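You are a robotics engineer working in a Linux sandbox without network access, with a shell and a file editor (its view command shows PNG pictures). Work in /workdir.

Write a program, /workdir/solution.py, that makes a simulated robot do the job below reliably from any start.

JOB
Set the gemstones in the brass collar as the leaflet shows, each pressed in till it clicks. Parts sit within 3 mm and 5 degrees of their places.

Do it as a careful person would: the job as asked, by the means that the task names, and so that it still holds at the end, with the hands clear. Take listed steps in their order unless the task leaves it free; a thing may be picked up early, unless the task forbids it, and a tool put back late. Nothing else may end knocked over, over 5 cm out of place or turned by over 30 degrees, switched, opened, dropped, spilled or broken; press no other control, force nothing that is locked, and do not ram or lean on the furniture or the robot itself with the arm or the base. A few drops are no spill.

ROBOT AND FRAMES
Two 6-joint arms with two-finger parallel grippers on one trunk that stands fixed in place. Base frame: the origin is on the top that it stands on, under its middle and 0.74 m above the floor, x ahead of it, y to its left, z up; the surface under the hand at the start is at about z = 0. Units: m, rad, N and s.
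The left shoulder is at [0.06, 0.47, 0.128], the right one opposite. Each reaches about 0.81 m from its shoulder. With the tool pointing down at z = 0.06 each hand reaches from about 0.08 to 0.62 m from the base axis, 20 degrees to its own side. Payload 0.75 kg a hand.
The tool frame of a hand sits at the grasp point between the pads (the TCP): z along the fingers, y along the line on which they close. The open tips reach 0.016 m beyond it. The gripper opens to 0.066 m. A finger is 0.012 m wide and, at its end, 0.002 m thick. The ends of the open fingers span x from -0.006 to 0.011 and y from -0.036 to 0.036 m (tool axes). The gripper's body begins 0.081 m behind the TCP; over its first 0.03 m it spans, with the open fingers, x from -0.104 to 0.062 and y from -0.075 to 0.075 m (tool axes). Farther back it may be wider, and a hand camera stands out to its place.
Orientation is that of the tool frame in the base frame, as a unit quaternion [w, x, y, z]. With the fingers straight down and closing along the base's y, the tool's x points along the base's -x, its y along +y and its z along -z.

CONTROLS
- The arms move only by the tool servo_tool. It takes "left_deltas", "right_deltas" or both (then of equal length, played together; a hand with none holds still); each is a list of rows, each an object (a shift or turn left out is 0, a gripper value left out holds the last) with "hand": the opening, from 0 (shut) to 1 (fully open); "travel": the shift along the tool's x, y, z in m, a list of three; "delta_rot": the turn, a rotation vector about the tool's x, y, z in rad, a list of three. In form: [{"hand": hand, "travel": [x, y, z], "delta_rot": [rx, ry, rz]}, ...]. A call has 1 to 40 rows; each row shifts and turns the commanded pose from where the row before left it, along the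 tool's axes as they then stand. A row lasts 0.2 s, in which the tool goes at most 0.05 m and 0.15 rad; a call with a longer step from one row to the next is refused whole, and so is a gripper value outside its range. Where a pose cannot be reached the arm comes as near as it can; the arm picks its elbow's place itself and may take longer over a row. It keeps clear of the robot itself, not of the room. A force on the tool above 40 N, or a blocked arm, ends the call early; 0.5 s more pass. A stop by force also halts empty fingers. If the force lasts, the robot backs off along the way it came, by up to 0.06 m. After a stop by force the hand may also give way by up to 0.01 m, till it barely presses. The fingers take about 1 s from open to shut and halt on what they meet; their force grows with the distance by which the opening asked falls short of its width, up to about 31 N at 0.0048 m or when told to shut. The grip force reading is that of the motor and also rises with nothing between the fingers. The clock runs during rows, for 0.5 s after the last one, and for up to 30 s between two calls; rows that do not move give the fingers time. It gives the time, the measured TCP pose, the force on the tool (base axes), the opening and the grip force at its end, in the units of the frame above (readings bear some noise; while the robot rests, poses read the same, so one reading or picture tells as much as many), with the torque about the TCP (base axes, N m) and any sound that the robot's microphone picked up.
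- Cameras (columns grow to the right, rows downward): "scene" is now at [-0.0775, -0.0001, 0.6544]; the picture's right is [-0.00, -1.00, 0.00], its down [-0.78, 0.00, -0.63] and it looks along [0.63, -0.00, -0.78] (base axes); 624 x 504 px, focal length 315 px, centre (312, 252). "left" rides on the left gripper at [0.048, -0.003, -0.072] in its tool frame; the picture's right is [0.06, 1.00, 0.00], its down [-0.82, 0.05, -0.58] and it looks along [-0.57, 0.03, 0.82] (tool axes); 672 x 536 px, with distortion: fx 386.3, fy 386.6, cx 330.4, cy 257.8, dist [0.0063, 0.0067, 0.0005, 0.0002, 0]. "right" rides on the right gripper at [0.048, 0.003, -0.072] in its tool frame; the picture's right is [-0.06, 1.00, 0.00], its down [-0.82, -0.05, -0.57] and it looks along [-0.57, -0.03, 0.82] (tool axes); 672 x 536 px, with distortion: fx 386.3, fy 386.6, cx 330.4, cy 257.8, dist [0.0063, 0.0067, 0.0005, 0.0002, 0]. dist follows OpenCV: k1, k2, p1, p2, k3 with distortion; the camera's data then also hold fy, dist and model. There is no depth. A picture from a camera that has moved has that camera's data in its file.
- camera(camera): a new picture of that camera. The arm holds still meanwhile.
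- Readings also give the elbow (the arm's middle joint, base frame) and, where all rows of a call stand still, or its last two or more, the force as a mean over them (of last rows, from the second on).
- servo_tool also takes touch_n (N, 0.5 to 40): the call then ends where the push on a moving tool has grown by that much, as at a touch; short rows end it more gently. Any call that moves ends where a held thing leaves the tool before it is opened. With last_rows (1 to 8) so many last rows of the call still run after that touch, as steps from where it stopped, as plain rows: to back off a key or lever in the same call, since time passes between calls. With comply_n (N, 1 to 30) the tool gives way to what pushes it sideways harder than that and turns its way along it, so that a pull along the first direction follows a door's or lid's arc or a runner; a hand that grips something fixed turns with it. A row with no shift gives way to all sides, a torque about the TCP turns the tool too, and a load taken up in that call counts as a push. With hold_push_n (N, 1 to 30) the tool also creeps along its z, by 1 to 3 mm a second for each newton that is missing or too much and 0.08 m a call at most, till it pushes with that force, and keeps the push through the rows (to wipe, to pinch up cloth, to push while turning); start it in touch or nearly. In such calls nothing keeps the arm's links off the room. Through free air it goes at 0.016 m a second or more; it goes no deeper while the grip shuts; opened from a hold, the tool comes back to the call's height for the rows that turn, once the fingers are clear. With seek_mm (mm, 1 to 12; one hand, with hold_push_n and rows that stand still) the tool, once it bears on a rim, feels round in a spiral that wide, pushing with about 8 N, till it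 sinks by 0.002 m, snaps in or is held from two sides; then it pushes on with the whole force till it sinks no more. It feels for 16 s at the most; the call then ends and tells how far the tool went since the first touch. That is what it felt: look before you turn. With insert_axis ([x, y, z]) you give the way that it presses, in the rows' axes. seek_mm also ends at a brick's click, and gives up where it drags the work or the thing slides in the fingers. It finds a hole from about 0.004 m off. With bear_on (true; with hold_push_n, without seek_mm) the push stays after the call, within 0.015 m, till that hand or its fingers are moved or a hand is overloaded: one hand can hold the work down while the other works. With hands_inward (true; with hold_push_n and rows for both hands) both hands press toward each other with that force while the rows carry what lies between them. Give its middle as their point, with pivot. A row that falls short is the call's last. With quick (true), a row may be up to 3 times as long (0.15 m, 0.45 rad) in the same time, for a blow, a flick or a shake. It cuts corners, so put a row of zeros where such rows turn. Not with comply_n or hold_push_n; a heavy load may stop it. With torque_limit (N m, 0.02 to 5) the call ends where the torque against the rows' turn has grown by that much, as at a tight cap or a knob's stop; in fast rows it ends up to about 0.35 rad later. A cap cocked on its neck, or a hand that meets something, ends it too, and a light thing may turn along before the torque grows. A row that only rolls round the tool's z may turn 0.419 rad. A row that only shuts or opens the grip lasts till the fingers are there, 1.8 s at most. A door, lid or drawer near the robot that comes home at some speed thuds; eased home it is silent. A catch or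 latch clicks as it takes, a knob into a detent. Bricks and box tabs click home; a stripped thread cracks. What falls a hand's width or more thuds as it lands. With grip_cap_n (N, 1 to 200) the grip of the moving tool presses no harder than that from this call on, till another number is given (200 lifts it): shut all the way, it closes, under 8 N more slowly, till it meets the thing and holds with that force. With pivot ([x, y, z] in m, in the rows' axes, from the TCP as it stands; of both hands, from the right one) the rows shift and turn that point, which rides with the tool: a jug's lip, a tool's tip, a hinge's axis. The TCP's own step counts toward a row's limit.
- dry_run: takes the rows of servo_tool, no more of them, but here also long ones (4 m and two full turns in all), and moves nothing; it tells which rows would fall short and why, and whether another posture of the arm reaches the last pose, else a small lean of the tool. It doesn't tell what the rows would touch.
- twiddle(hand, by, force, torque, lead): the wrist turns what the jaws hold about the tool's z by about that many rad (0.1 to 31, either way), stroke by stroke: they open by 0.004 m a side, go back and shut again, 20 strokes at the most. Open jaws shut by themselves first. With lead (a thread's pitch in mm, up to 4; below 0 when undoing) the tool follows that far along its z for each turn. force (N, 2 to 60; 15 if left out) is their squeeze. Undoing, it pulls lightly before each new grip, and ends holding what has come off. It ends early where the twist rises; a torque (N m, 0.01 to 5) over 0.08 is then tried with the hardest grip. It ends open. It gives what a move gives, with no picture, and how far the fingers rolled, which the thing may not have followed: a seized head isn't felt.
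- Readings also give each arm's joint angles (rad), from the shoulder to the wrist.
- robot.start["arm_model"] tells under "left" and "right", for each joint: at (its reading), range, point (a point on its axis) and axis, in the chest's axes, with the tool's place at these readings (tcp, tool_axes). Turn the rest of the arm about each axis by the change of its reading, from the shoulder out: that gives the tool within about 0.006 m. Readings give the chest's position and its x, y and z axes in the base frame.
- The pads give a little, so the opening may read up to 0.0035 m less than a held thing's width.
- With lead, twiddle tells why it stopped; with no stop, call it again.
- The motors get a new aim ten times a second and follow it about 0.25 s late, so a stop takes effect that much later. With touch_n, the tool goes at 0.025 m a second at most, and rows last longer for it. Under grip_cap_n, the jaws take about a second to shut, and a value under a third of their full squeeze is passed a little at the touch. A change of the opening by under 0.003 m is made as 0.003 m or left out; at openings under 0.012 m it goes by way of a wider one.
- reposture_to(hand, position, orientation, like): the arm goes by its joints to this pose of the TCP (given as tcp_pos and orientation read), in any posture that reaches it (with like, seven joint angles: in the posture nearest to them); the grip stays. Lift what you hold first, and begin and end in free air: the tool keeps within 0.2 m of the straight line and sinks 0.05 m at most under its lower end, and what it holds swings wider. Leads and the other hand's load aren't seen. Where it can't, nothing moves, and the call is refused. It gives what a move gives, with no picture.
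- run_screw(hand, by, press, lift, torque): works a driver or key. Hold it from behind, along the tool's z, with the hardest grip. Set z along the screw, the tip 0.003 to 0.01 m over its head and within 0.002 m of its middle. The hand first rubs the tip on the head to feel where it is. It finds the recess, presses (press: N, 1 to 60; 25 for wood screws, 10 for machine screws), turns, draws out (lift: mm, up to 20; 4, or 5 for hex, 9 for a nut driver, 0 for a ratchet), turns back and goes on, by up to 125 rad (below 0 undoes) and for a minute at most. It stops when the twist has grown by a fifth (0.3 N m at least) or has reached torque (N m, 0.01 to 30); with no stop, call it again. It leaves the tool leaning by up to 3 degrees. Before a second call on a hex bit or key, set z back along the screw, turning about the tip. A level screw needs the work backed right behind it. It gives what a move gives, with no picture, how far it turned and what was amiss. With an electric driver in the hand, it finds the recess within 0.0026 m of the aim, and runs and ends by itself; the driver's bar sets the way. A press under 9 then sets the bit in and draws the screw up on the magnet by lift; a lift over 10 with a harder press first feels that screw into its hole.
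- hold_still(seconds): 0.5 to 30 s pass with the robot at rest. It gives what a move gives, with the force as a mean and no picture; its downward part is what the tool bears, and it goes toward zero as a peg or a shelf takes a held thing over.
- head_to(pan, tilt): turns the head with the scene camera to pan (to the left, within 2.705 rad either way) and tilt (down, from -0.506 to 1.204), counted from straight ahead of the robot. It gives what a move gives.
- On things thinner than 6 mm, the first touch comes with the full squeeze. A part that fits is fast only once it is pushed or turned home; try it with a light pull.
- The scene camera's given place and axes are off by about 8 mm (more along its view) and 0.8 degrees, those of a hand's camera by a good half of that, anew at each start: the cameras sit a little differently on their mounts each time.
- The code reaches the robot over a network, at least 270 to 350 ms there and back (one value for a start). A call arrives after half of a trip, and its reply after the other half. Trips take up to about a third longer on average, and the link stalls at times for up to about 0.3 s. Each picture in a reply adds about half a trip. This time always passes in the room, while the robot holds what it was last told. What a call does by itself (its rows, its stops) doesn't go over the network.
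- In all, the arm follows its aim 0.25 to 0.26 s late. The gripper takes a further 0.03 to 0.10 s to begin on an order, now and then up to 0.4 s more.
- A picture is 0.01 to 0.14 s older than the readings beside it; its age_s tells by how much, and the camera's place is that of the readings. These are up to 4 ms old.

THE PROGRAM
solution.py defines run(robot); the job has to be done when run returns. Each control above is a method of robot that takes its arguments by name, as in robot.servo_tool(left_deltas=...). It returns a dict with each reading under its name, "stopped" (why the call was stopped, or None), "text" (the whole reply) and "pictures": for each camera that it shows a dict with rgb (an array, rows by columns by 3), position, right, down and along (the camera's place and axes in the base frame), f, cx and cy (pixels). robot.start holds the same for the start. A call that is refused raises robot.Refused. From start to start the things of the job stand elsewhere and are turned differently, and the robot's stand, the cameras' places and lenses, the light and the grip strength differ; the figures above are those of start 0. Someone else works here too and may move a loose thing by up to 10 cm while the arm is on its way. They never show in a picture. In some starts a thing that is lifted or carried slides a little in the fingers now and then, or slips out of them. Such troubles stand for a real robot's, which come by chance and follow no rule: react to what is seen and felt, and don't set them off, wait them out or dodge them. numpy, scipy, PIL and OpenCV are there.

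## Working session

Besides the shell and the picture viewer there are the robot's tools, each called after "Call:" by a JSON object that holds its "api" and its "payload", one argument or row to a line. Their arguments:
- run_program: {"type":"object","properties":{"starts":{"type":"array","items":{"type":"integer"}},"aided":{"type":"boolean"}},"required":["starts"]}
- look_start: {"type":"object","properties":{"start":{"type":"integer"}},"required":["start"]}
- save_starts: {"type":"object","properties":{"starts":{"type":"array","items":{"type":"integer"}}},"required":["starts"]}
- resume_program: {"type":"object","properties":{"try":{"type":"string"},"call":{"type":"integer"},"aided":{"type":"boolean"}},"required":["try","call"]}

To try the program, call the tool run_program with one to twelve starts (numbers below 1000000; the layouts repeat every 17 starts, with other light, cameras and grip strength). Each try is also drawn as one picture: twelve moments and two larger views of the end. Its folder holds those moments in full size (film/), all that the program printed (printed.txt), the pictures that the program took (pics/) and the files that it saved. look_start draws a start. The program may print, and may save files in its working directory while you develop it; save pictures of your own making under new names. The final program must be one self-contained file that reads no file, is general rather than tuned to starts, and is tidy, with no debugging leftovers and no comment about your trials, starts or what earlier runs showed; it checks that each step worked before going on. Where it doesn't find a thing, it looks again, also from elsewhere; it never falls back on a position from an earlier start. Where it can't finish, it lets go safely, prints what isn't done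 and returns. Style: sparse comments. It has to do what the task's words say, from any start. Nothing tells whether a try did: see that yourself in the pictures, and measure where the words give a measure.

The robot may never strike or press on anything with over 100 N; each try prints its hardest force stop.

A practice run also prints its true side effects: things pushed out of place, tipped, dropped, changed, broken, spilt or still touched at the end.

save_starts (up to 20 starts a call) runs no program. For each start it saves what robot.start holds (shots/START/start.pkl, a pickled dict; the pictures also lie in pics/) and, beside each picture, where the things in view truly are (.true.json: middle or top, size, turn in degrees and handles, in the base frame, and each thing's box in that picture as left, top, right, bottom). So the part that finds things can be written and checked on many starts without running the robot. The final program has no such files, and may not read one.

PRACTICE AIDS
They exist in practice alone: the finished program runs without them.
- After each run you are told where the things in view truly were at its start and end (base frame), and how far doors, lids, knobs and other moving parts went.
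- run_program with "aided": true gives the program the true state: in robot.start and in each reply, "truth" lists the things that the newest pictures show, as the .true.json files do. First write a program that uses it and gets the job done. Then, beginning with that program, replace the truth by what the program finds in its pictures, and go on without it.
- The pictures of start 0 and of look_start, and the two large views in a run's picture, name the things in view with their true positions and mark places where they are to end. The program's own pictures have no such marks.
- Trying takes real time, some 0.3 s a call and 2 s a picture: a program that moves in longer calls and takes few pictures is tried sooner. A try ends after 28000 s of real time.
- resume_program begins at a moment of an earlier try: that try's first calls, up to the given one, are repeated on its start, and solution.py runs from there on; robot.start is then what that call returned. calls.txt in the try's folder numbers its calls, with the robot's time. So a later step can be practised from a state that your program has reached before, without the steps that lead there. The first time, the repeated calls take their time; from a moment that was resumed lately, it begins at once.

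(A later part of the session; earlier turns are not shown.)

```bash
cd /workdir && cat src/b_vision.py
```

```text
class View:
    """A picture with the pose of its camera; hidden marks the pixels that are not to be used."""

    def __init__(self, picture):
        self.rgb = cv2.GaussianBlur(picture['rgb'].astype(np.float32), (0, 0), 0.7)
        self.K = np.array([[picture['f'], 0, picture['cx']],
                           [0, picture.get('fy', picture['f']), picture['cy']], [0, 0, 1.0]])
        self.dist = np.array(picture.get('dist', np.zeros(5)), float)
        self.p = np.array(picture['position'], float)
        self.R = Rotation.from_matrix(np.c_[picture['right'], picture['down'], picture['along']]).as_matrix()
        self.hidden = np.zeros(self.rgb.shape[:2], np.uint8)

    def project(self, X, pose=None):
        p, R = pose or (self.p, self.R)
        c = (np.asarray(X) - p) @ R
        depth = np.maximum(c[..., 2], 0.005)
        x, y = np.clip(c[..., 0] / depth, -4, 4), np.clip(c[..., 1] / depth, -4, 4)
        r = x * x + y * y
        k1, k2, p1, p2, k3 = self.dist
        gain = 1 + r * (k1 + r * (k2 + r * k3))
        x, y = x * gain + 2 * p1 * x * y + p2 * (r + 2 * x * x), y * gain + p1 * (r + 2 * y * y) + 2 * p2 * x * y
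        return np.stack([self.K[0, 0] * x + self.K[0, 2], self.K[1, 1] * y + self.K[1, 2]], -1)

    def on_plane(self, uv, z):
        flat = cv2.undistortPoints(np.asarray(uv, float).reshape(-1, 1, 2), self.K, self.dist)[:, 0]
        rays = np.c_[flat, np.ones(len(flat))] @ self.R.T
        return self.p + rays * ((z - self.p[2]) / np.minimum(rays[:, 2], -0.05))[:, None]

    def visible(self, uv, mask=None, border=4):
        mask = self.hidden if mask is None else mask
        h, w = mask.shape
        u, v = uv[..., 0], uv[..., 1]
        inside = (u > border) & (u < w - 1 - border) & (v > border) & (v < h - 1 - border)
        return inside & (mask[np.clip(v + 0.5, 0, h - 1).astype(int), np.clip(u + 0.5, 0, w - 1).astype(int)] == 0)

    def cover(self, mask, X, margin, pose=None):
        hull = cv2.convexHull(np.round(self.project(X, pose)).astype(np.int32))
        cv2.fillConvexPoly(mask, hull, 1)
        cv2.polylines(mask, [hull], True, 1, 2 * margin)


def sample(image, uv):
    grid = uv.astype(np.float32).reshape(-1, uv.shape[-2], 2)
    values = cv2.remap(image, grid, None, cv2.INTER_LINEAR, borderMode=cv2.BORDER_REPLICATE)
    return values.reshape(uv.shape[:-1] + image.shape[2:])


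def image_normals(view, X, outward, tangent, pose=None):
    uv = view.project(X, pose)
    along = view.project(X + 1e-4 * tangent, pose) - uv
    normal = unit(np.stack([along[..., 1], -along[..., 0]], -1))
    side = ((view.project(X + 1e-4 * outward, pose) - uv) * normal).sum(-1)
    return uv, normal * np.where(side < 0, -1, 1)[..., None]


def find_edges(image, uv, normal, reach):
    """The steepest rise (for colour, change) along each normal: its offset in pixels and its strength."""
    steps = np.arange(-reach - 1.5, reach + 1.6, 0.5)
    profile = sample(image, uv[:, None] + normal[:, None] * steps[:, None])
    rise = profile[:, 4:] - profile[:, :-4]
    if rise.ndim == 3:
        rise = np.linalg.norm(rise, axis=2)
    steps = steps[2:-2]
    peaks = (rise[:, 1:-1] >= rise[:, :-2]) & (rise[:, 1:-1] >= rise[:, 2:])
    best = (rise[:, 1:-1] * peaks * (1 - 0.4 * (steps[1:-1] / reach) ** 2)).argmax(1) + 1
    rows = np.arange(len(uv))
    a, b, c = rise[rows, best - 1], rise[rows, best], rise[rows, best + 1]
    offset = steps[best] + 0.5 * np.clip(0.5 * (a - c) / np.minimum(a - 2 * b + c, -1e-6), -1, 1)
    return offset, b * peaks[rows, best - 1]


def robust_step(J, residual, weight, scale, prior, x):
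    """Solves for a change of x with outliers weighed down; returns it, the data's information and the inliers."""
    step = np.zeros(len(x))
    for widen in (4, 2, 1.4, 1, 1):
        left = residual - J @ step
        w = weight / (1 + (left / (scale * widen)) ** 2) ** 2
        info = (J.T * w) @ J
        step = np.linalg.solve(info + prior, (J.T * w) @ residual - prior @ x)
    return step, info, np.abs(residual - J @ step) < 1.5 * scale


def moved(pose, x):
    return pose[0] + x[:3], rot(x[3:]) @ pose[1]


def fit_pose(view, image, outline, pose, prior, reaches, least):
    """Fits a camera's pose to the edges of outline(pose), which gives points, outward and tangent directions."""
    x = np.zeros(6)
    for reach in reaches:
        now = moved(pose, x)
        X, outward, tangent = outline(now)
        if len(X) < 12:
            return None
        uv, normal = image_normals(view, X, outward, tangent, now)
        offset, strength = find_edges(image, uv, normal, reach)
        J = np.stack([((view.project(X, moved(now, d)) - uv) * normal).sum(1) / 1e-5 for d in 1e-5 * np.eye(6)], 1)
        weight = np.clip(strength / least - 1, 0, 1)
        step, info, inliers = robust_step(J, offset, weight, max(0.9, reach / 4), prior, x)
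        x += step
    good = inliers & (weight > 0)
    return moved(pose, x), info, int(good.sum()), good.mean()


def finger_outline(width, sign):
    """A finger's corners in the tool frame: up its near edge, across its tip and up its far edge."""
    P = np.array([[9.0, 10.4, -4], [5, 1.6, 16], [5, 0, 16], [-5, 0, 16], [-15.7, 2.95, -14]]) / 1000
    P[:, 1] = sign * (P[:, 1] + width / 2)
    return P


def fit_mount(views, width, mount):
    """The pose of a hand's camera in the tool frame, from the fingers in its pictures."""
    X, outward, tangent = [], [], []
    for sign in (-1, 1):
        P = finger_outline(width, sign)
        for a, b, count, out in ((0, 1, 24, [1, 0, 0]), (2, 3, 14, [0, -sign, 0]), (3, 4, 24, [0, -sign, 0])):
            X.append(P[a] + (P[b] - P[a]) * np.linspace(0.12, 0.88, count)[:, None])
            outward.append(np.tile(out, (count, 1)))
            tangent.append(np.tile(unit(P[b] - P[a]), (count, 1)))
    X, outward, tangent = np.vstack(X), np.vstack(outward), np.vstack(tangent)
    image = np.minimum(np.max([v.rgb.mean(2) for v in views], 0), 210)
    dark = (image < np.percentile(image[400:], 20) * 1.5 + 35).astype(np.float32)
    shifts = np.stack(np.meshgrid(*[np.arange(-0.012, 0.0121, 0.001)] * 3), -1).reshape(-1, 3)
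    _, normal = image_normals(views[0], X, outward, tangent, mount)
    uv = views[0].project(X[::2] - shifts[:, None], mount)
    score = (sample(dark, uv - 3 * normal[::2]) - sample(dark, uv + 3 * normal[::2])).mean(1)
    start = mount[0] + shifts[score.argmax()], mount[1]
    prior = np.diag(1 / np.array([0.01] * 3 + [0.006] * 3) ** 2) * 0.3
    fit = fit_pose(views[0], image, lambda pose: (X, outward, tangent), start, prior, (8, 5, 3, 2), 10)
    return fit[0] if fit[3] > 0.6 else None


def hide_fingers(view, width, mount):
    for sign in (-1, 1):
        P = finger_outline(width, sign)
        uv = view.project(P, mount)
        near = uv[1] + unit(uv[0] - uv[1]) * 2000
        far = uv[3] + unit(uv[4] - uv[3]) * 2000
        polygon = np.round(np.vstack([near, uv[1:4], far, [near[0], far[1]]])).astype(np.int32)
        cv2.fillPoly(view.hidden, [polygon], 1)
        cv2.polylines(view.hidden, [polygon], True, 1, 7)
        slider = np.array([[x, sign * (width / 2 + y), z] for x, z in ((0.031, -0.04), (0, -0.05))
                           for y in (0.014, 0.09)])
        view.cover(view.hidden, slider, 3, mount)


def silhouette(kind, base, axis, eye, count=40):
    """Points on the outlines of stones, as seen from eye, and the surface normals there."""
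    radius, wall, dome = STONES[kind]
    base = np.asarray(base, float)[..., None, :]
    sight = unit(base + axis * wall / 2 - eye)
    across = unit(np.cross(sight, axis + [1e-6, 2e-6, 0]))
    angles = (np.arange(count)[:, None] + 0.5) * 2 * np.pi / count
    rim = np.cos(angles) * across + np.sin(angles) * np.cross(across, sight)
    normal = rim
    for _ in range(3):
        rise = normal @ axis
        flat = normal - rise[..., None] * axis
        top = np.maximum(rise, 0)[..., None]
        size = np.sqrt(radius ** 2 * (flat ** 2).sum(-1, keepdims=True) + (dome * top) ** 2) + 1e-12
        X = base + (radius ** 2 * flat + dome ** 2 * top * axis) / size + (top > 0) * wall * axis
        ray = X - eye
        normal = unit(rim - sight * ((rim * ray).sum(-1) / (sight * ray).sum(-1))[..., None])
    return X, normal


def even_silhouette(kind, base, axis, eye, count=72):
    X, normal = silhouette(kind, base, axis, eye, 96)
    both = np.hstack([X, normal])
    both = np.vstack([both, both[:1]])
    rays = unit(both[:, :3] - eye)
    arc = np.r_[0, np.cumsum(np.linalg.norm(np.diff(rays, axis=0), axis=1))]
    at = np.linspace(0, arc[-1], count, endpoint=False)
    both = np.stack([np.interp(at, arc, column) for column in both.T], 1)
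    return both[:, :3], unit(both[:, 3:])


def tint(rgb, kind):
    """How far the colour of pixels leans toward a kind of stone; above 0 it may be that kind."""
    r, g, b = np.moveaxis(np.log(rgb + 8), -1, 0)
    if kind == 'red':
        return r - np.maximum(g, b) - 0.47
    if kind == 'green':
        return g - np.maximum(r, b - 0.15) - 0.1
    if kind == 'blue':
        return b - np.maximum(r + 0.15, g + 0.05) - 0.1
    return np.minimum(0.62 - np.abs(r - b - 0.15), 0.6 - 2 * np.abs(r - g - 0.04))


def likeness(rgb, kind):
    return np.clip(tint(rgb, kind) / 0.2, 0, 1)


def apparent_radius(view, kind, base):
    return STONES[kind][0] * view.K[0, 0] / np.linalg.norm(base - view.p)


def stone_scores(view, kind, bases, axis, mask, gap):
    """How well the picture shows a stone at each of the given places."""
    X, outward = silhouette(kind, bases, axis, view.p, 24)
    uv, normal = image_normals(view, X, outward, np.cross(outward, unit(X - view.p)))
    seen = view.visible(uv, mask)
    inner, outer = sample(view.rgb, uv - gap * normal), sample(view.rgb, uv + gap * normal)
    if kind == 'white':
        step = np.log(inner + 12) - np.log(outer + 12)
        bright = step.mean(-1)
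        hue = np.linalg.norm(step - bright[..., None], axis=-1)
        score = np.tanh((np.maximum(bright, -0.5 * bright) + 2 * hue) / 0.3) * likeness(inner, kind)
    else:
        score = np.tanh((tint(inner, kind) - tint(outer, kind)) / 0.25)
    core = likeness(sample(view.rgb, (uv + uv.mean(-2, keepdims=True)) / 2), kind).mean(-1)
    return (score * seen).sum(-1) / np.maximum(seen.sum(-1), 18) * np.minimum(2 * core, 1)


class Sighting:
    """A stone fitted to its outline: the middle of its foot, the fit's information and how sure it is."""

    def __init__(self, view, kind, base, axis, spread, mask):
        prior, x = np.linalg.inv(spread) * 0.5, np.zeros(3)
        size = apparent_radius(view, kind, base)
        for reach in (max(3, round(size / 7)), 3, 2.5, 2):
            X, outward = even_silhouette(kind, base + x, axis, view.p)
            uv, normal = image_normals(view, X, outward, np.cross(outward, unit(X - view.p)))
            offset, strength = find_edges(view.rgb, uv, normal, reach)
            seen = view.visible(uv, mask)
            weight = np.clip((strength - 5) / 15, 0, 1) * seen
            J = np.stack([((view.project(X + d) - uv) * normal).sum(1) / 1e-5 for d in 1e-5 * np.eye(3)], 1)
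            step, self.info, inliers = robust_step(J, offset, weight, max(1.0, reach / 3), prior, x)
            x += step
        self.kind, self.base = kind, base + x
        self.outline = (inliers & (weight > 0)).sum() / max(seen.sum(), 50)
        self.score = stone_scores(view, kind, self.base, axis, mask, max(2.5, size / 8))
        self.sure = self.outline > 0.75 and self.score > 0.55


def search_stone(view, kind, base, axis, mask, ways, reach, spread):
    """The best sighting of a stone within reach of base, along the given ways."""
    radius = STONES[kind][0]
    steps = np.linspace(-reach, reach, 2 * int(np.ceil(7 * reach / radius)) + 1)
    bases = base + np.stack(np.meshgrid(*[steps] * len(ways)), -1).reshape(-1, len(ways)) @ np.array(ways)
    scores = stone_scores(view, kind, bases, axis, mask, max(2, apparent_radius(view, kind, base) / 6))
    near = np.linalg.norm(bases - bases[scores.argmax()], axis=1) < 0.4 * radius
    weight = np.exp(30 * (scores - scores.max())) * near
    return Sighting(view, kind, weight @ bases / weight.sum(), axis, spread, mask)


def spot_stones(view, kind, z, mask):
    """Sightings of the stones of a kind that stand at about height z."""
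    cell = 0.0015
    radius, wall, dome = STONES[kind]
    steps = np.arange(-1.3, 1.3, cell / (view.p[2] - z)) * (view.p[2] - z)
    grid = np.stack([*np.meshgrid(view.p[0] + steps, view.p[1] + steps), np.full((len(steps),) * 2, z)], -1)
    uv = view.project(grid + UP * (wall + dome) / 2)
    rgb = sample(view.rgb, uv)
    look = np.log(rgb.min(2) + 12) if kind == 'white' else likeness(rgb, kind)
    size = radius / cell
    response = cv2.GaussianBlur(look, (0, 0), 0.55 * size) - cv2.GaussianBlur(look, (0, 0), 1.2 * size)
    peaks = (response == cv2.dilate(response, np.ones((9, 9)))) & (response > 0.06) & view.visible(uv, mask)
    found = [search_stone(view, kind, base, UP, mask, np.eye(3)[:2], 0.003, np.eye(3) * 0.01 ** 2)
             for base in grid[peaks][np.argsort(-response[peaks])[:25]]]
    return [stone for stone in found if stone.sure]


def collar_frame(place):
    return np.array([place[0], place[1], place[3]]), rot(UP * place[2])


def collar_outline(eye, empty):
    """The edges of the brass in the collar's frame, as seen from eye: points, directions into it, tangents."""
    X, inward = [], []
    for k in empty:
        radius = STONES[KINDS[k]][0]
        out = circle(np.linspace(0, 2 * np.pi, int(radius * 3200), endpoint=False))
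        middle = np.r_[SOCKETS[k], RIM_Z]
        slope = ((middle + radius * out - eye) * out).sum(1) / (eye[2] - RIM_Z)
        X.append(middle + out * (radius + np.interp(slope, RIM_SLOPES, RIM_SHIFTS))[:, None])
        inward.append(out)
    angles = np.arange(-2.0, 2.01, 0.04)
    out = circle(np.pi + angles)
    X.append([INNER_EDGE[0], 0, PLATE_Z] + out * INNER_EDGE[1])
    inward.append(out)
    angles = np.arange(-2.0, 2.01, 0.03)
    out = circle(np.pi + angles)
    radius = np.interp(np.abs(angles), np.linspace(0, 2, len(OUTER_EDGE[1])), OUTER_EDGE[1])
    X.append([OUTER_EDGE[0], 0, PLATE_Z] + out * radius[:, None])
    inward.append(-out)
    X, inward = np.vstack(X), np.vstack(inward)
    return X, inward, np.cross(UP, inward)


RIM_SLOPES = np.array([-1.6, -1, -0.5, -0.2, 0, 0.2, 0.5, 1, 1.6])
RIM_SHIFTS = np.array([-0.86, -0.3, 0.23, 0.46, 0.1, 0.04, -0.11, -0.42, -1.13]) / 1000


def brass_image(view):
    return view.rgb @ np.float32([0.5, 0.5, -0.6])


def fit_collar(view, pose, filled, spread, reaches, mask):
    """The camera's pose in the collar's frame, from a guess that is good to spread (m, rad)."""
    empty = [k for k in range(len(KINDS)) if k not in filled]

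    def outline(now):
        covered = mask.copy()
        for k in filled:
            X, _ = silhouette(KINDS[k], np.r_[SOCKETS[k], SEAT_Z], UP, now[0], 24)
            view.cover(covered, X, 5, now)
        X, inward, tangent = collar_outline(now[0], empty)
        seen = view.visible(view.project(X, now), covered) & (np.linalg.norm(X - now[0], axis=1) < 2.2 * now[0][2])
        return X[seen], inward[seen], tangent[seen]

    prior = np.diag(1 / np.repeat(spread, 3) ** 2)
    return fit_pose(view, brass_image(view), outline, pose, prior, reaches, 8)


def spot_collar(view):
    """A rough place (x, y, turn) of the collar, by matching its shape in a view from above."""
    cell = 0.002
    xs, ys = np.arange(-0.05, 0.65, cell), np.arange(-0.45, 0.45, cell)
    uv = view.project(np.stack([*np.meshgrid(xs, ys), np.full((len(ys), len(xs)), RIM_Z)], -1))
    r, g, b = np.moveaxis(np.log(sample(view.rgb, uv) + 8), -1, 0)
    brass = (g - b > 0.5) & (r - g > -0.05) & (r - g < 0.45)
    image = (np.where(brass, 1.0, -0.6) * view.visible(uv)).astype(np.float32)
    grid = np.stack(np.meshgrid(*[np.arange(-60, 61) * cell] * 2), -1)
    best = (0, None)
    for turn in np.radians(np.arange(-180, 180, 4)):
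        P = grid @ rot(UP * turn)[:2, :2]
        outer = np.linalg.norm(P - [OUTER_EDGE[0], 0], axis=-1) - OUTER_EDGE[1][0]
        shape = (outer < 0) & (np.linalg.norm(P - [INNER_EDGE[0], 0], axis=-1) > INNER_EDGE[1]) & (P[..., 0] < 0.072)
        for middle, kind in zip(SOCKETS, KINDS):
            shape &= np.linalg.norm(P - middle, axis=-1) > STONES[kind][0]
        template = np.where(shape, 1.0, -0.3 * (outer < 0.008)).astype(np.float32)
        match = cv2.matchTemplate(image, template, cv2.TM_CCORR) / (template * np.where(shape, 1, -0.6)).sum()
        _, score, _, (i, j) = cv2.minMaxLoc(match)
        if score > best[0]:
            best = score, np.array([xs[i + 60], ys[j + 60], turn, 0])
    return best
```

```bash
cd /workdir && cat src/c_model.py dev.py show.py
```

```text
class Model:
    """A Kalman filter for the errors of both arms, the place of the collar and that of the stone in question.

    An arm's errors are six joint offsets, three sags under gravity, and a shift and a turn of its fingers."""
    ARM = {'left': slice(0, 15), 'right': slice(15, 30)}
    COLLAR = slice(30, 34)
    STONE = slice(34, 37)

    def __init__(self):
        mean = np.r_[np.zeros(6), 10, -15, 1, 3, np.zeros(5)] / 1000
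        spread = np.r_[20, 20, 25, 40, 40, 40, 12, 12, 12, 1.5, 1.5, 1.5, 6, 6, 6] / 1000
        self.x = np.r_[mean, mean, np.zeros(7)]
        self.P = np.diag(np.r_[spread, spread, np.ones(7)] ** 2)

    def restart(self, part, value, spread):
        self.x[part] = value
        self.P[part, :] = self.P[:, part] = 0
        self.P[part, part] = np.diag(np.square(spread))

    def drift(self, side, way):
        joints = np.arange(6) + self.ARM[side].start
        self.P[joints, joints] += 0.0015 ** 2 * np.abs(way)

    def update(self, misfit, info, noise, limit):
        """Takes in a measurement, unless it lies over limit standard deviations from what is expected."""
        covariance = np.linalg.inv(info / 9 + np.eye(len(info))) + noise
        x = self.x
        for _ in range(2):
            miss = misfit(x)
            H = np.stack([(misfit(x + d) - miss) / 1e-6 for d in 1e-6 * np.eye(len(x))], 1)
            surprise = H @ (x - self.x) - miss
            inverse = np.linalg.inv(H @ self.P @ H.T + covariance)
            gain = self.P @ H.T @ inverse
            x = self.x + gain @ surprise
        if surprise @ inverse @ surprise > limit ** 2:
            return False
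        keep = np.eye(len(x)) - gain @ H
        self.x, self.P = x, keep @ self.P @ keep.T + gain @ covariance @ gain.T
        return True

    def on_collar(self, point):
        origin, R = collar_frame(self.x[self.COLLAR])
        return origin + R @ point

    def seat(self, k):
        return self.on_collar(np.r_[SOCKETS[k], SEAT_Z])
import glob,pickle,sys,json
exec(''.join(open(f).read() for f in sorted(glob.glob('/workdir/src/[a-y]_*.py'))))
np.set_printoptions(suppress=True,linewidth=200)
def load_old(run):
    L=pickle.load(open(run+'/log.pkl','rb'));out=[];last=L[0]
    for l in L[1:]:
        if 'cmd' in l: last=l
        for k,p in l.get('pictures',{}).items(): out.append((k,p,last))
    return L[0],out
def nominal(pic,l,side):
    v=View(pic);R=from_quat(l[side+'_orientation']);return R.T@(v.p-l[side+'_tcp_pos']),R.T@v.R
def draw(v,uv,col=(255,0,0),im=None,s=2):
    if im is None:
        im=v.rgb.copy();im[v.hidden>0]=im[v.hidden>0]*0.7+[0,0,60];im=cv2.resize(np.clip(im,0,255).astype(np.uint8),None,fx=s,fy=s,interpolation=cv2.INTER_CUBIC)
    for p in np.reshape(uv,(-1,2)): cv2.circle(im,tuple(np.round((p+.5)*s-.5).astype(int).tolist()),1,col,-1)
    return im
def save(ims,cols,name='/workdir/tmp/a.png',sc=1):
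    ims=list(ims)
    while len(ims)%cols: ims.append(ims[0]*0)
    g=np.vstack([np.hstack(ims[i:i+cols]) for i in range(0,len(ims),cols)])
    cv2.imwrite(name,cv2.resize(g,None,fx=sc,fy=sc,interpolation=cv2.INTER_AREA)[:,:,::-1])
def load(run):
    st,LOG,PLAY=pickle.load(open(run+'/log.pkl','rb'))
    files=sorted([f for f in glob.glob(run+'/pics/*.png') if not f.split('/')[-1].startswith('000_')],key=lambda f:int(f.split('/')[-1].split('_')[0]))
    F={};k=0
    for n,(name,kw,r) in enumerate(LOG,1):
        if name=='camera': F[n]=files[k];k+=1
    return st,LOG,PLAY,F
# show.py run cols scale n1 n2 ... | a-b   (call numbers of the notes); scale<0: crop about the fingers
from dev import *
run=glob.glob(f'runs/{sys.argv[1]}_*')[0];st,LOG,PLAY,F=load(run);ims=[];sc=float(sys.argv[3])
for a in sys.argv[4:]:
    lo,hi=(map(int,a.split('-')) if '-' in a else (int(a),int(a)))
    for n in F:
        if lo<=n<=hi:
            im=cv2.imread(F[n])[:,:,::-1]
            if im.shape[:2]!=(536,672): im=cv2.copyMakeBorder(im,0,536-im.shape[0],0,672-im.shape[1],0)
            if sc<0: im=im[30:330,180:490]
            im=cv2.resize(im,None,fx=abs(sc),fy=abs(sc),interpolation=cv2.INTER_CUBIC if abs(sc)>1 else cv2.INTER_AREA)
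            cv2.putText(im,f'{n} '+F[n].split('_')[-1][0],(5,im.shape[0]-8),0,0.7,(255,255,0),2);ims.append(im)
save(ims,int(sys.argv[2]))
```

```bash
cd /workdir && ls runs && ls runs/013*/ && grep -v "^ *[0-9]* *  *[lr] tip" runs/013*/notes.txt | cut -c1-200 | sed -n 1,140p
```

```text
002_start4
003_start0
004_start5
005_start2
006_start0
007_start0
008_start5
009_start5
010_start5
011_start5
012_start5
013_start5
calls.txt
film
film.png
log.pkl
notes.txt
pics
printed.txt
solution.py
   2    move err [-1.26, 0.1, -0.05]
   4    move err [0.31, 0.06, -2.02]
   5   see_collar True (611, 0.99) shift [2.2, -4.32, -2.55] collar [259.9, 12.84, 0.59, 0.05]
   6    move err [-2.23, 0.61, -0.8]
   7   see_collar True (473, 0.85) shift [-1.65, -0.32, 1.29] collar [261.25, 10.2, -13.69, 0.05]
   8    move err [0.58, -0.1, 0.92]
   9   see_collar True (433, 0.88) shift [0.13, 1.38, 0.76] collar [261.09, 8.64, -7.93, 0.02]
  10    move err [0.58, 0.26, 0.26]
  11   see_collar True (409, 0.9) shift [-0.17, 0.14, 0.21] collar [261.17, 8.13, -5.43, 0.02]
  12    move err [-0.11, 0.64, 1.08]
  13   see_collar True (516, 0.97) shift [-0.32, -0.36, -0.31] collar [263.53, 9.91, -1.62, -0.07]
  13 LEARNT right [-2.92, 2.32, 0.44, 8.29, -11.96, 2.85, 12.28, -15.5, 1.0, 3.39, 0.4, -0.18, -3.71, 3.34, 0.02] mount [-9.56, 0.93, 6.56]
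  14    move err [-1.56, 0.94, -0.58]
  16    move err [-0.73, -1.03, -0.15]
  18    move err [-0.66, -1.67, -1.5]
  19 LOOSE [('w', [149.9, -249.9]), ('w', [206.2, -250.2]), ('w', [135.7, -176.4]), ('w', [191.9, -176.6]), ('w', [94.2, -249.9]), ('w', [80.1, -177.3])]
  20    move err [-2.27, -0.95, 0.2]
  21    move err [1.97, 0.76, -1.63]
  22   see_collar True (611, 0.99) shift [-0.3, 1.16, -0.52] collar [261.15, 9.78, 6.67, -0.03]
  23    move err [0.34, 0.58, -0.84]
  24   see_collar True (538, 0.97) shift [-0.57, -0.12, -0.1] collar [260.72, 9.58, 10.07, 0.0]
  25    move err [0.4, -0.31, -0.33]
  26   see_collar True (459, 0.91) shift [-0.11, -0.99, 0.43] collar [260.49, 10.06, 8.65, -0.04]
  27    move err [0.59, -0.61, -0.77]
  28   see_collar True (424, 0.92) shift [-0.21, 0.05, 0.15] collar [260.64, 10.15, 7.68, -0.05]
  29    move err [-0.48, -0.1, -0.88]
  30   see_collar True (509, 0.99) shift [-0.1, 0.07, -0.29] collar [262.01, 9.36, 5.18, -0.12]
  30 LEARNT left [-15.87, -1.79, 2.64, 41.69, -3.62, -31.36, 8.55, -15.39, 0.99, 3.93, -0.32, -0.2, 3.74, 0.49, 0.74] mount [-4.23, 3.78, 2.32]
  31    move err [-0.09, -0.76, -0.06]
  33    move err [0.31, 0.27, -3.04]
  35    move err [-0.94, 0.24, -1.58]
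  36 LOOSE [('w', [149.9, -249.9]), ('w', [206.2, -250.2]), ('w', [135.7, -176.4]), ('w', [191.9, -176.6]), ('w', [94.2, -249.9]), ('w', [80.1, -177.3]), ('r', [250.4, 293.0]), ('b', [311.2, 242.0]), 
  36 PICK left red [250.41, 293.01, 5.0]
  37    move err [-1.34, 0.26, -1.68]
  38   search red score 0.99 outline 0.92 off [0.69, -0.79, -3.54]
  38   see_stone True shift [0.18, -0.31, -1.13] at [251.67, 292.01, 4.95]
  39    move err [-0.8, 0.91, 0.04]
  40   search red score 0.98 outline 0.92 off [0.8, -0.55, -1.65]
  40   see_stone True shift [0.34, -0.2, -0.48] at [252.32, 291.62, 4.93]
  41    move err [-1.44, 1.26, -0.15]
  42    aim True at [1.34, -0.87, 3.69]
  43    lower True dz -0.25
  45 PICKED [0.31, -0.0, 20.43]
  45 SETTING left 6 red
  46    move err [-0.36, 0.36, -1.1]
  47    move err [-2.23, 0.43, -0.87]
  48   search red score 0.98 outline 0.92 off [0.36, -0.07, -0.27]
  48   see_held [0.31, -0.0, 20.43] -> [0.52, -0.07, 20.43]
  48   see_collar True (113, 0.9) shift [0.11, 0.37, 0.14] collar [262.38, 8.81, 6.13, 0.35]
  49    move err [-1.02, -0.93, 1.0]
  50   search red score 0.99 outline 0.94 off [0.34, 0.11, -0.76]
  50   see_held [0.52, -0.07, 20.43] -> [0.57, 0.03, 20.26]
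  50   see_collar True (119, 0.88) shift [-0.11, -0.01, 0.13] collar [262.27, 8.92, 6.16, 0.34]
  51    move err [-0.56, -0.4, 0.32]
  52   search red score 0.98 outline 0.93 off [0.28, -0.02, -0.52]
  52   see_held [0.57, 0.03, 20.26] -> [0.65, 0.01, 20.16]
  52   see_collar True (117, 0.82) shift [0.02, -0.02, 0.07] collar [262.23, 9.02, 5.82, 0.34]
  53    aim True at [0.4, -1.01, 4.29]
  54    lower False dz 5.63
  55 LAND red 6 off [-1.9, -0.9] before [-1.51, -1.91, 4.29] landed [-1.82, -1.72, 0.63] stirred [-1.57, -2.12, -0.44] [2.3, -10.7, 16.0] False
  56    move err [-0.17, 2.14, -3.18]
  57   search red score 0.95 outline 0.74 off [1.65, 0.22, -2.98]
  57   see_held [0.65, 0.01, 20.16] -> [0.65, 0.01, 20.16]
  57   see_collar True (119, 0.88) shift [0.41, 0.16, 0.02] collar [261.83, 9.04, 7.09, 0.34]
  59    aim True at [-0.21, -0.0, 0.76]
  60    lower False dz 3.4
  61 LAND red 6 off [1.12, 1.78] before [0.91, 1.78, 0.76] landed [1.08, 1.62, -1.6] stirred [1.14, 0.82, -2.4] [1.8, -8.0, 14.1] False
  62    move err [0.08, 0.28, -2.43]
  63   search red score 0.97 outline 0.99 off [0.25, -0.09, -1.15]
  63   see_held [0.65, 0.01, 20.16] -> [0.53, -0.08, 19.76]
  63   see_collar True (119, 0.84) shift [0.08, -0.2, -0.02] collar [261.78, 8.95, 1.76, 0.33]
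  64    aim True at [0.59, -0.75, 2.24]
  65    lower False dz 3.49
  66 LAND red 6 off [-0.63, 0.9] before [-0.05, 0.15, 2.24] landed [-0.17, 0.33, -1.51] stirred [0.9, 0.77, -1.82] [-1.8, 9.6, 8.3] False
  67    move err [0.38, 1.41, -3.67]
  68   search red score 0.91 outline 0.94 off [0.24, 0.05, -0.64]
  68   see_held [0.53, -0.08, 19.76] -> [0.53, -0.04, 19.6]
  68   see_collar True (117, 0.87) shift [-0.18, -0.19, -0.01] collar [261.97, 9.03, -0.42, 0.33]
  70    aim True at [0.46, -0.5, 0.34]
  71    lower False dz 3.51
  72 LAND red 6 off [0.95, -0.51] before [1.41, -1.01, 0.34] landed [1.54, -1.13, -1.49] stirred [1.45, -0.58, -1.74] [-0.2, 2.6, 8.1] False
  73    move err [-0.27, -0.95, -2.24]
  74   search red score 0.94 outline 0.94 off [0.33, -0.0, -0.56]
  74   see_held [0.53, -0.04, 19.6] -> [0.63, -0.04, 19.5]
  74   see_collar True (117, 0.84) shift [-0.59, 0.94, 0.0] collar [262.51, 8.53, 6.07, 0.33]
  75    aim True at [0.77, -0.27, 1.77]
  76    lower False dz 3.8
  77 LAND red 6 off [-0.27, -0.23] before [0.5, -0.5, 1.77] landed [0.31, -0.66, -1.2] stirred [-0.24, 0.52, -1.7] [0.1, -1.5, 12.3] False
  78    move err [-1.02, 0.95, -3.1]
  79   search red score 0.91 outline 0.97 off [0.36, -0.02, -0.55]
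  79   see_held [0.63, -0.04, 19.5] -> [0.77, -0.06, 19.41]
  79   see_collar True (115, 0.87) shift [0.86, -0.66, 0.01] collar [261.63, 9.25, 6.58, 0.33]
  80    aim True at [0.71, -0.05, 0.52]
  81    lower False dz 5.5
  82 LAND red 6 off [0.7, -1.12] before [1.41, -1.17, 0.52] landed [1.43, -1.39, 0.5] stirred [0.9, -1.18, -1.58] [-1.3, 5.3, 6.9] False
  83    move err [-0.26, 0.09, -4.02]
  84   search red score 0.88 outline 0.93 off [0.04, 0.07, -1.0]
  84   see_held [0.77, -0.06, 19.41] -> [0.53, 0.01, 18.98]
  84   see_collar True (110, 0.83) shift [0.22, 0.39, -0.04] collar [261.42, 9.09, 9.81, 0.33]
  94    aim False at [1.14, 0.36, -0.81]
  95    lower False dz 4.18
  96 LAND red 6 off [-1.21, 1.33] before [-0.07, 1.69, -0.81] landed [0.05, 1.66, -0.82] stirred [0.11, 0.88, -1.05] [3.0, -8.2, 16.3] False
  97    move err [-0.93, 2.54, -2.59]
  98   search red score 0.96 outline 1.0 off [0.31, 0.01, -0.63]
  98   see_held [0.53, 0.01, 18.98] -> [0.59, 0.01, 18.84]
  98   see_collar True (122, 0.86) shift [0.05, -1.66, 0.01] collar [261.4, 9.99, -1.89, 0.33]
  98    aim True at [-0.26, -0.04, 1.54]
  99    lower False dz 3.63
 100 LAND red 6 off [-0.61, 0.99] before [-0.87, 0.94, 1.54] landed [0.41, 0.88, -1.37] stirred [0.53, 1.16, -1.37] [1.2, -2.1, 12.8] False
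 101    move err [0.17, 2.05, -4.88]
 102   search red score 0.88 outline 0.9 off [0.01, -0.02, -0.24]
 102   see_held [0.59, 0.01, 18.84] -> [0.53, -0.01, 18.76]
 102   see_collar True (112, 0.82) shift [-0.14, -0.67, 0.02] collar [261.54, 10.23, -9.27, 0.33]
 103    aim True at [0.14, 0.24, -0.96]
 104    lower False dz 4.01
 105 LAND red 6 off [0.0, 0.0] before [0.14, 0.24, -0.96] landed [0.2, 0.19, -0.99] stirred [0.12, -1.01, -1.08] [2.8, -7.2, 15.3] False
 108    move err [-2.19, 3.27, -5.22]
 109   see_collar True (167, 0.89) shift [0.01, 0.82, -0.03] collar [261.42, 9.53, -9.86, 0.39]
 109   search red score 0.94 outline 0.76 off [-0.34, 1.79, 4.08]
 110    move err [-1.73, 3.39, -1.59]
 111    aim True at [0.83, -0.13, 2.15]
 112    lower False dz 2.7
 112 TOUCH [0.71, -0.66, 1.7] [2.1, -9.4, 14.1] False 3.4
 114 PUSH 4 [0.65, -0.64, 1.77] [4.2, -12.7, 13.8] False 3.4
 115    TEXT None ['heard: snap']
 115 PUSH 6 [0.71, -0.01, 0.96] [5.3, -12.8, 15.9] True 3.2
 116    move err [-2.61, 1.09, -3.71]
 119   see_collar True (157, 0.9) shift [0.1, 0.06, -0.02] collar [261.31, 9.49, -10.47, 0.4]
 119   search red score 0.93 outline 0.81 off [-0.37, 1.6, 2.52]
 119 SET 6 red True seat [201.31, 10.12, 21.2]
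 119 PICK left blue [311.17, 242.03, 5.0]
 120    move err [-2.06, 2.83, -6.28]
 121    move err [-2.53, 3.3, -3.92]
 122   search blue score 0.98 outline 0.93 off [1.55, -1.44, -1.72]
 122   see_stone True shift [1.19, -1.1, -0.27] at [312.44, 240.86, 4.97]
 123    move err [-1.74, 3.07, -1.8]
 124   search blue score 0.98 outline 0.93 off [0.42, -0.39, -0.7]
 124   see_stone True shift [0.16, -0.14, -0.11] at [312.6, 240.71, 4.96]
 125    move err [-2.1, 2.88, -2.37]
 126    aim True at [-0.7, -0.04, -0.42]
```

View /workdir/start0/pics/000_scene.png

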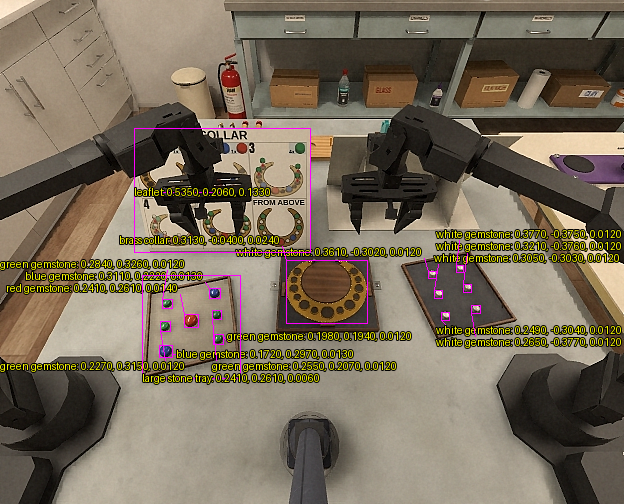

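```bash
cd /workdir && cat an13.py; head -c 1500 runs/013*/calls.txt; echo; grep -n "reposture" runs/013*/calls.txt | head -3 | cut -c1-500; grep -v "^ *[0-9]* *  *[lr] tip" runs/013*/notes.txt | cut -c1-200 | grep -E "LAND|TOUCH|PUSH|SET|PICKED|TEXT" | sed -n 12,140p
```

```text
from dev import *
st,LOG,PLAY,F=load('runs/013_start5');side='left';ch=Chain(st,side)
PL={p[0]:p for p in PLAY if p[1]==side}
def sim(nt,nr,mode):
    out=[];p=R=None
    for n,(name,kw,r) in enumerate(LOG,1):
        if name=='reposture_to' and kw['hand']==side: p,R=np.array(kw['position']),from_quat(kw['orientation'])
        if name=='servo_tool' and side+'_deltas' in kw and p is not None and n<345:
            for row in kw[side+'_deltas']:
                t,w=np.round(row['travel'],nt),np.round(row['delta_rot'],nr)
                p=p+R@rot(w*mode)@t;R=R@rot(w)
            if n in PL:
                q=PL[n][4];out.append(np.r_[n,(q-solve(ch.forward,p,R,q))*1000])
    return np.array(out)
for a in ((9,9,0),(4,9,0),(4,3,0),(4,4,0),(5,4,0),(9,9,0.5)):
    o=sim(*a);print(a,[o[(o[:,0]>lo)&(o[:,0]<lo+60),1:].mean(0).round(0).astype(int).tolist() for lo in (20,80,140,200,260)])
1 1.0 s reposture_to
2 4.5 s servo_tool
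3 5.6 s reposture_to
4 11.1 s servo_tool
5 11.5 s camera
6 14.5 s servo_tool
7 14.8 s camera
8 19.2 s servo_tool
9 19.6 s camera
10 24.2 s servo_tool
11 24.6 s camera
12 33.6 s servo_tool
13 34.0 s camera
14 39.2 s servo_tool
15 39.7 s camera
16 44.0 s servo_tool
17 44.4 s camera
18 48.3 s servo_tool
19 48.6 s camera
20 53.0 s servo_tool
21 56.7 s servo_tool
22 57.3 s camera
23 60.4 s servo_tool
24 60.8 s camera
25 65.1 s servo_tool
26 65.4 s camera
27 70.0 s servo_tool
28 70.4 s camera
29 79.3 s servo_tool
30 79.7 s camera
31 84.8 s servo_tool
32 85.1 s camera
33 89.5 s servo_tool
34 89.9 s camera
35 93.7 s servo_tool
36 94.0 s camera
37 97.9 s servo_tool
38 98.4 s camera
39 101.1 s servo_tool
40 101.5 s camera
41 103.6 s servo_tool
42 105.2 s servo_tool
43 106.7 s servo_tool
44 107.8 s servo_tool
45 109.7 s servo_tool
46 111.6 s servo_tool
47 116.0 s servo_tool
48 116.4 s camera
49 118.7 s servo_tool
50 119.1 s camera
51 121.2 s servo_tool
52 121.6 s camera
53 123.5 s servo_tool
54 125.3 s servo_tool
55 131.2 s servo_tool
56 133.1 s servo_tool
57 133.5 s camera
58 135.4 s servo_tool
59 137.1 s servo_tool
60 138.6 s servo_tool
61 144.5 s servo_tool
62 146.4 s servo_tool
63 146.9 s camera
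64 148.8 s servo_tool
65 150.6 s servo_tool
66 156.4 s servo_tool
67 158.3 s servo_tool
68 158.7 s camera
69 160.6 s servo_tool
70 162.3 s servo_tool
71 163.8 s servo_tool
72 169.7 s servo_tool
73 171.5 s servo_tool
74 171.9 s camera
75 173.8 s servo_t
1:1 1.0 s reposture_to
3:3 5.6 s reposture_to
353:353 721.7 s reposture_to
 112 TOUCH [0.71, -0.66, 1.7] [2.1, -9.4, 14.1] False 3.4
 114 PUSH 4 [0.65, -0.64, 1.77] [4.2, -12.7, 13.8] False 3.4
 115    TEXT None ['heard: snap']
 115 PUSH 6 [0.71, -0.01, 0.96] [5.3, -12.8, 15.9] True 3.2
 119 SET 6 red True seat [201.31, 10.12, 21.2]
 128 PICKED [-1.44, 0.0, 18.9]
 128 SETTING left 8 blue
 139 LAND blue 8 off [0.12, 0.79] before [0.3, 1.22, -0.64] landed [0.21, 0.97, -0.67] stirred [0.25, 0.82, -0.66] [-4.0, 10.8, 12.0] False
 144 LAND blue 8 off [0.43, -0.71] before [0.62, -0.55, -0.57] landed [0.3, -0.79, -0.61] stirred [0.35, -1.52, -0.49] [-0.6, 5.8, 12.4] False
 158 LAND blue 8 off [-2.09, -0.55] before [-3.34, -0.81, 0.82] landed [-3.19, -0.91, 0.34] stirred [-3.27, -2.32, -0.11] [-1.8, 4.4, 13.6] False
 165 LAND blue 8 off [1.51, 0.73] before [1.32, 0.14, -0.32] landed [1.5, -0.44, -0.24] stirred [1.38, -0.41, -0.16] [0.3, -0.5, 16.1] False
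 170 LAND blue 8 off [-0.66, -0.5] before [-0.07, -0.7, -0.42] landed [-0.14, -0.69, -0.36] stirred [-0.2, -1.33, -0.06] [-1.3, 8.7, 14.8] False
 178 LAND blue 8 off [0.92, 1.93] before [0.79, 1.58, -0.23] landed [0.9, 1.31, -0.14] stirred [0.13, 0.52, 0.02] [-0.6, -0.1, 17.1] False
 185 LAND blue 8 off [-0.46, -0.24] before [-0.48, -0.69, -0.54] landed [-0.15, -1.23, -0.39] stirred [0.31, -1.47, -0.49] [0.6, 0.0, 16.4] False
 193 LAND blue 8 off [-0.61, -1.67] before [-0.96, -1.52, 0.13] landed [-0.77, -1.46, -0.29] stirred [-0.76, -2.89, -0.29] [-0.7, 6.4, 15.2] False
 199 LAND blue 8 off [-0.0, -0.0] before [0.01, -0.52, -0.31] landed [0.09, -0.65, -0.23] stirred [0.2, -1.25, -0.07] [0.6, -0.5, 17.6] False
 207    TEXT None ['heard: snap']
 207 TOUCH [0.85, -0.96, 0.54] [3.2, -6.2, 14.7] True 3.4
 212 SET 8 blue True seat [218.49, 58.96, 21.48]
 221 PICKED [-0.22, 0.0, 17.7]
 221 SETTING left 12 green
 231 LAND green 12 off [1.25, 0.36] before [1.32, 0.69, -1.31] landed [1.5, 0.35, -1.4] stirred [1.42, -0.12, -1.27] [-2.0, 5.3, 12.2] False
 245 LAND green 12 off [-0.42, -0.03] before [0.06, 0.72, -1.13] landed [0.59, -0.13, -1.02] stirred [1.3, -1.09, -0.91] [5.6, -8.2, 18.8] False
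 259 LAND green 12 off [-0.42, -1.87] before [-1.44, -0.75, -0.69] landed [-0.8, -2.5, -1.26] stirred [-0.95, -2.52, -1.61] [0.2, -0.8, 15.1] False
 267 LAND green 12 off [-0.42, -0.67] before [-0.3, -0.26, -1.3] landed [0.0, -0.51, -1.29] stirred [0.4, -0.6, -1.22] [1.5, 1.0, 17.7] False
 272 LAND green 12 off [1.17, -0.5] before [1.89, -0.83, 0.55] landed [2.13, -0.91, 0.55] stirred [2.23, -1.03, 0.55] [-2.8, 6.4, 15.9] False
 286 LAND green 12 off [-1.57, -0.73] before [-1.93, 0.06, 1.68] landed [-0.56, -2.13, 1.73] stirred [-0.59, -2.63, 1.61] [4.2, -2.4, 20.6] False
 300 LAND green 12 off [0.95, 1.6] before [0.7, 0.87, 0.28] landed [1.33, -0.49, 0.11] stirred [1.49, -0.41, 0.08] [-0.7, 2.0, 18.2] False
 314 LAND green 12 off [0.13, -1.79] before [-0.19, -2.7, -0.32] landed [0.34, -3.12, -0.95] stirred [1.07, -4.18, -2.68] [5.6, -7.3, 18.6] False
 328 LAND green 12 off [0.0, 0.0] before [-2.89, -2.22, -0.45] landed [-2.24, -2.98, -1.24] stirred [-2.0, -2.89, -1.19] [-0.2, -3.3, 21.1] False
 344 TOUCH [-1.32, -3.68, 1.1] [0.0, -1.5, 17.8] False 3.6
 346 PUSH 4 [-1.37, -3.92, 1.12] [3.0, -6.6, 18.9] False 3.8
 347 PUSH 6 [-1.36, -3.83, 1.13] [-1.5, 4.9, 18.1] False 3.8
 348 PUSH 8 [-1.34, -3.79, 1.12] [1.1, -1.9, 23.6] False 3.8
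 349 PUSH 10 [-1.42, -3.81, 1.12] [5.2, -8.1, 31.7] False 4.0
 350 PUSH 12 [-1.31, -3.76, 1.11] [3.3, 0.0, 29.7] False 3.7
 351 PUSH 14 [-1.31, -3.63, 1.03] [5.2, -6.1, 35.1] False 3.6
 352    TEXT stopped in row 2 (left hand): the force on the tool passed its limit at 41 N (the readings are from after the stop); the commanded pose is now the measured one ['stopped in row 2 (left ha
 352 PUSH 16 [-1.51, -3.83, 0.93] [-1.9, 2.5, -1.0] False 3.2
 357 SET 12 green False seat [309.74, 79.23, 21.68]
 367 PICKED [0.27, -0.0, 20.12]
 367 SETTING left 10 green
 376 LAND green 10 off [0.1, 0.44] before [0.83, -0.65, 4.67] landed [0.86, 0.3, -1.83] stirred [0.62, -0.32, -2.02] [1.6, -2.4, 11.9] False
 382 LAND green 10 off [1.85, -0.57] before [2.23, -0.97, 3.01] landed [2.16, -0.48, -1.37] stirred [2.49, -0.06, -1.94] [-2.3, 5.2, 10.1] False
 387 LAND green 10 off [1.18, -0.18] before [1.61, -0.98, 2.03] landed [1.5, -0.56, -1.2] stirred [1.46, -0.19, -1.77] [-1.0, 0.9, 10.3] False
 391 LAND green 10 off [-0.11, 0.29] before [0.5, -0.4, 4.2] landed [0.39, 0.54, -1.64] stirred [0.7, 0.02, -1.74] [1.3, -2.9, 14.5] False
 397 LAND green 10 off [-0.32, -1.64] before [0.06, -1.28, 1.26] landed [-0.02, -1.57, 0.16] stirred [0.42, -1.81, -0.42] [-3.5, 7.3, 10.2] False
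 403 LAND green 10 off [0.76, -0.35] before [1.5, -1.4, 4.07] landed [1.37, -0.08, -1.19] stirred [1.22, 0.11, -2.27] [-3.0, 4.8, 10.0] False
 408 LAND green 10 off [0.1, 1.51] before [0.69, 0.68, 1.88] landed [0.73, 1.01, -1.7] stirred [1.46, 0.98, -2.21] [0.2, -1.0, 11.0] False
 422 LAND green 10 off [1.7, -1.29] before [1.23, -0.34, -0.99] landed [1.13, 0.02, -1.35] stirred [0.92, 0.25, -2.25] [-4.7, 7.6, 15.6] False
 433 LAND green 10 off [0.0, 0.0] before [0.42, -0.48, 2.31] landed [0.94, -0.15, -1.65] stirred [0.97, -0.12, -1.52] [-1.1, 0.5, 13.1] False
 441 TOUCH [0.68, -0.99, 1.7] [-6.2, 12.6, 7.4] False 3.7
 443 PUSH 4 [0.67, -1.09, 1.71] [0.1, -0.3, 8.2] False 3.6
 444 PUSH 6 [0.64, -1.08, 1.52] [1.2, -4.0, 14.7] False 3.8
 445 PUSH 8 [0.64, -0.76, 1.5] [-5.4, 7.4, 11.6] False 3.6
 446    TEXT None ['heard: snap']
 446 PUSH 10 [0.61, -0.77, 0.62] [-4.3, 4.6, 18.1] True 3.8
 450 SET 10 green True seat [263.89, 84.77, 21.67]
 464 PICKED [0.29, 0.0, 19.84]
 464 SETTING right 5 white
 473 LAND white 5 off [1.1, -0.02] before [0.83, 0.58, 4.84] landed [0.29, 0.35, -1.11] stirred [0.17, 0.66, -1.28] [1.1, 5.4, 14.4] False
 477 LAND white 5 off [-0.19, -0.29] before [-0.36, -0.07, 0.5] landed [-0.68, -0.12, -0.79] stirred [-0.25, 0.54, -1.47] [-0.4, -0.3, 11.4] False
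 483 LAND white 5 off [0.0, -2.05] before [0.17, -1.6, 1.06] landed [0.38, -1.57, -1.31] stirred [0.64, -1.56, -1.6] [1.0, 1.7, 11.8] False
 488 LAND white 5 off [1.74, -0.94] before [2.25, -0.65, 1.85] landed [2.8, -0.73, 0.37] stirred [2.58, -0.19, 0.1] [-2.3, -7.6, 11.6] False
 492 LAND white 5 off [-0.07, -0.76] before [0.26, -0.36, 0.01] landed [0.14, -0.3, -1.18] stirred [-0.1, 0.64, -1.96] [-2.3, -3.6, 8.9] False
 496 LAND white 5 off [0.43, -0.55] before [-0.01, -0.26, 1.29] landed [0.18, 0.04, -1.68] stirred [0.29, 0.33, -1.77] [3.0, 7.4, 13.6] False
 500 LAND white 5 off [0.37, -0.19] before [0.1, -0.35, -1.33] landed [0.17, 0.05, -1.71] stirred [0.02, 0.35, -1.91] [-0.6, -1.2, 11.5] False
 504 LAND white 5 off [0.54, -0.3] before [-0.08, -0.41, 0.43] landed [0.14, -0.69, -1.77] stirred [0.27, -0.25, -1.95] [-3.3, -9.2, 9.3] False
 509 LAND white 5 off [-0.0, 0.0] before [0.04, 0.09, 0.35] landed [0.03, -0.25, -1.39] stirred [-0.28, 0.3, -1.99] [-2.3, -8.6, 8.1] False
 516 TOUCH [1.1, 1.47, 1.85] [-3.5, -10.4, 4.9] False 3.2
 518 PUSH 4 [1.0, 1.45, 1.76] [-1.7, -3.6, 6.1] False 3.2
 519 PUSH 6 [1.1, 1.65, 1.66] [-2.1, -4.6, 9.5] False 3.4
 520 PUSH 8 [1.1, 1.55, 1.56] [-0.4, -1.1, 14.7] False 3.4
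 521    TEXT None ['heard: snap']
 521 PUSH 10 [0.69, 1.17, 0.75] [1.2, 2.8, 17.9] True 3.2
 525 SET 5 white True seat [207.61, -18.78, 21.62]
 535 PICKED [0.16, -0.0, 20.35]
 535 SETTING right 1 white
 544 LAND white 1 off [0.08, -0.63] before [-0.08, 0.02, 4.65] landed [-0.5, -0.84, -0.95] stirred [0.71, -0.29, -1.46] [-3.3, -4.8, 11.0] False
 549 LAND white 1 off [-0.29, 0.11] before [-0.06, 0.42, 2.37] landed [-0.0, 0.08, -1.11] stirred [-0.07, 0.11, -1.64] [-1.5, -2.4, 12.9] False
 556 LAND white 1 off [-0.29, 1.06] before [0.34, 1.45, 1.93] landed [0.1, 0.43, -1.18] stirred [-0.12, 0.14, -2.31] [-1.1, -2.0, 15.9] False
 566 LAND white 1 off [1.11, 1.02] before [0.32, 0.57, -1.26] landed [0.06, 0.07, -1.86] stirred [-0.1, -0.11, -2.56] [-3.4, -2.4, 15.6] False
 573 LAND white 1 off [-1.49, 0.77] before [-1.14, 0.09, -2.14] landed [-1.15, 0.06, -2.43] stirred [-1.25, 0.24, -2.63] [-4.4, -8.9, 10.6] False
 579 LAND white 1 off [-0.15, -1.11] before [-0.02, -1.48, -1.45] landed [0.42, -1.03, -2.65] stirred [0.8, -1.04, -2.74] [-2.2, -4.5, 8.9] False
 589 LAND white 1 off [1.47, -0.32] before [0.75, -0.41, -0.55] landed [0.47, -0.29, -1.71] stirred [0.66, -0.37, -2.63] [-5.6, -11.0, 10.4] False
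 594 LAND white 1 off [0.78, -0.54] before [0.62, -0.45, -1.07] landed [0.53, -0.53, -1.69] stirred [0.28, -0.36, -2.38] [-4.8, -5.0, 14.4] False
 600 LAND white 1 off [-0.0, -0.0] before [0.44, 0.39, 0.39] landed [0.2, -0.09, -1.89] stirred [0.09, -0.34, -3.01] [-7.8, -13.5, 10.8] False
 606 TOUCH [0.85, 0.12, 0.6] [-6.8, -13.2, 7.9] False 3.8
 608 PUSH 4 [0.83, 0.39, 0.5] [-0.5, 0.2, 10.0] False 4.0
 609 PUSH 6 [0.88, 0.16, 0.31] [1.2, 1.7, 14.6] False 3.8
 610    TEXT None ['heard: snap']
 610 PUSH 8 [0.86, 0.15, -0.57] [-0.9, -3.4, 16.1] True 4.0
 614 SET 1 white True seat [289.02, -67.05, 21.75]
 628 PICKED [2.37, 0.0, 18.08]
 628 SETTING right 3 white
 639 LAND white 3 off [0.59, 0.48] before [0.55, 1.27, 2.06] landed [1.36, 1.99, 1.12] stirred [1.09, 1.96, -0.09] [0.9, 2.9, 19.4] False
 643 LAND white 3 off [-0.1, 0.43] before [-0.01, -0.04, -0.6] landed [0.16, -0.09, -1.29] stirred [-0.21, 0.01, -1.69] [-4.9, -12.2, 15.6] False
 657 LAND white 3 off [-0.41, 1.7] before [-1.33, 0.72, -1.74] landed [-1.3, 0.7, -1.73] stirred [-1.33, 0.69, -1.7] [-9.3, -19.5, 14.2] False
 668 LAND white 3 off [0.09, -0.54] before [0.13, -0.12, -1.04] landed [0.13, 0.04, -1.74] stirred [-0.12, -0.12, -1.85] [-1.3, -2.3, 17.8] False
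 672 LAND white 3 off [-0.96, 0.53] before [-0.48, 0.05, -1.77] landed [-0.47, 0.02, -1.86] stirred [-0.47, 0.04, -1.86] [-2.2, -6.8, 18.4] False
 678 LAND white 3 off [-0.07, -1.16] before [-0.2, -1.36, -1.89] landed [0.42, -0.29, -2.06] stirred [0.4, -0.28, -2.05] [-0.8, -5.1, 16.5] False
 685 LAND white 3 off [-1.08, -1.56] before [-0.96, -1.34, -1.58] landed [-0.56, -0.4, -2.05] stirred [-0.4, -0.1, -1.94] [-0.6, -3.2, 16.1] False
 691 LAND white 3 off [0.36, -0.93] before [0.1, -0.84, -1.32] landed [0.55, -0.24, -1.62] stirred [0.48, -0.26, -1.87] [-4.7, -15.5, 12.4] False
 695 LAND white 3 off [-0.0, 0.0] before [-0.13, -0.0, -1.81] landed [-0.1, -0.0, -1.78] stirred [-0.16, 0.09, -1.88] [-4.0, -12.4, 17.2] False
 711 TOUCH [-0.79, 1.03, 1.2] [-3.8, -14.8, 9.7] False 4.0
 713 PUSH 4 [-0.69, 1.3, 1.12] [-1.7, -7.8, 9.6] False 4.1
 714    TEXT None ['heard: snap']
 714 PUSH 6 [-0.6, 1.36, 0.12] [-2.3, -9.7, 10.5] True 4.0
 718 SET 3 white True seat [240.18, -57.37, 21.8]
```

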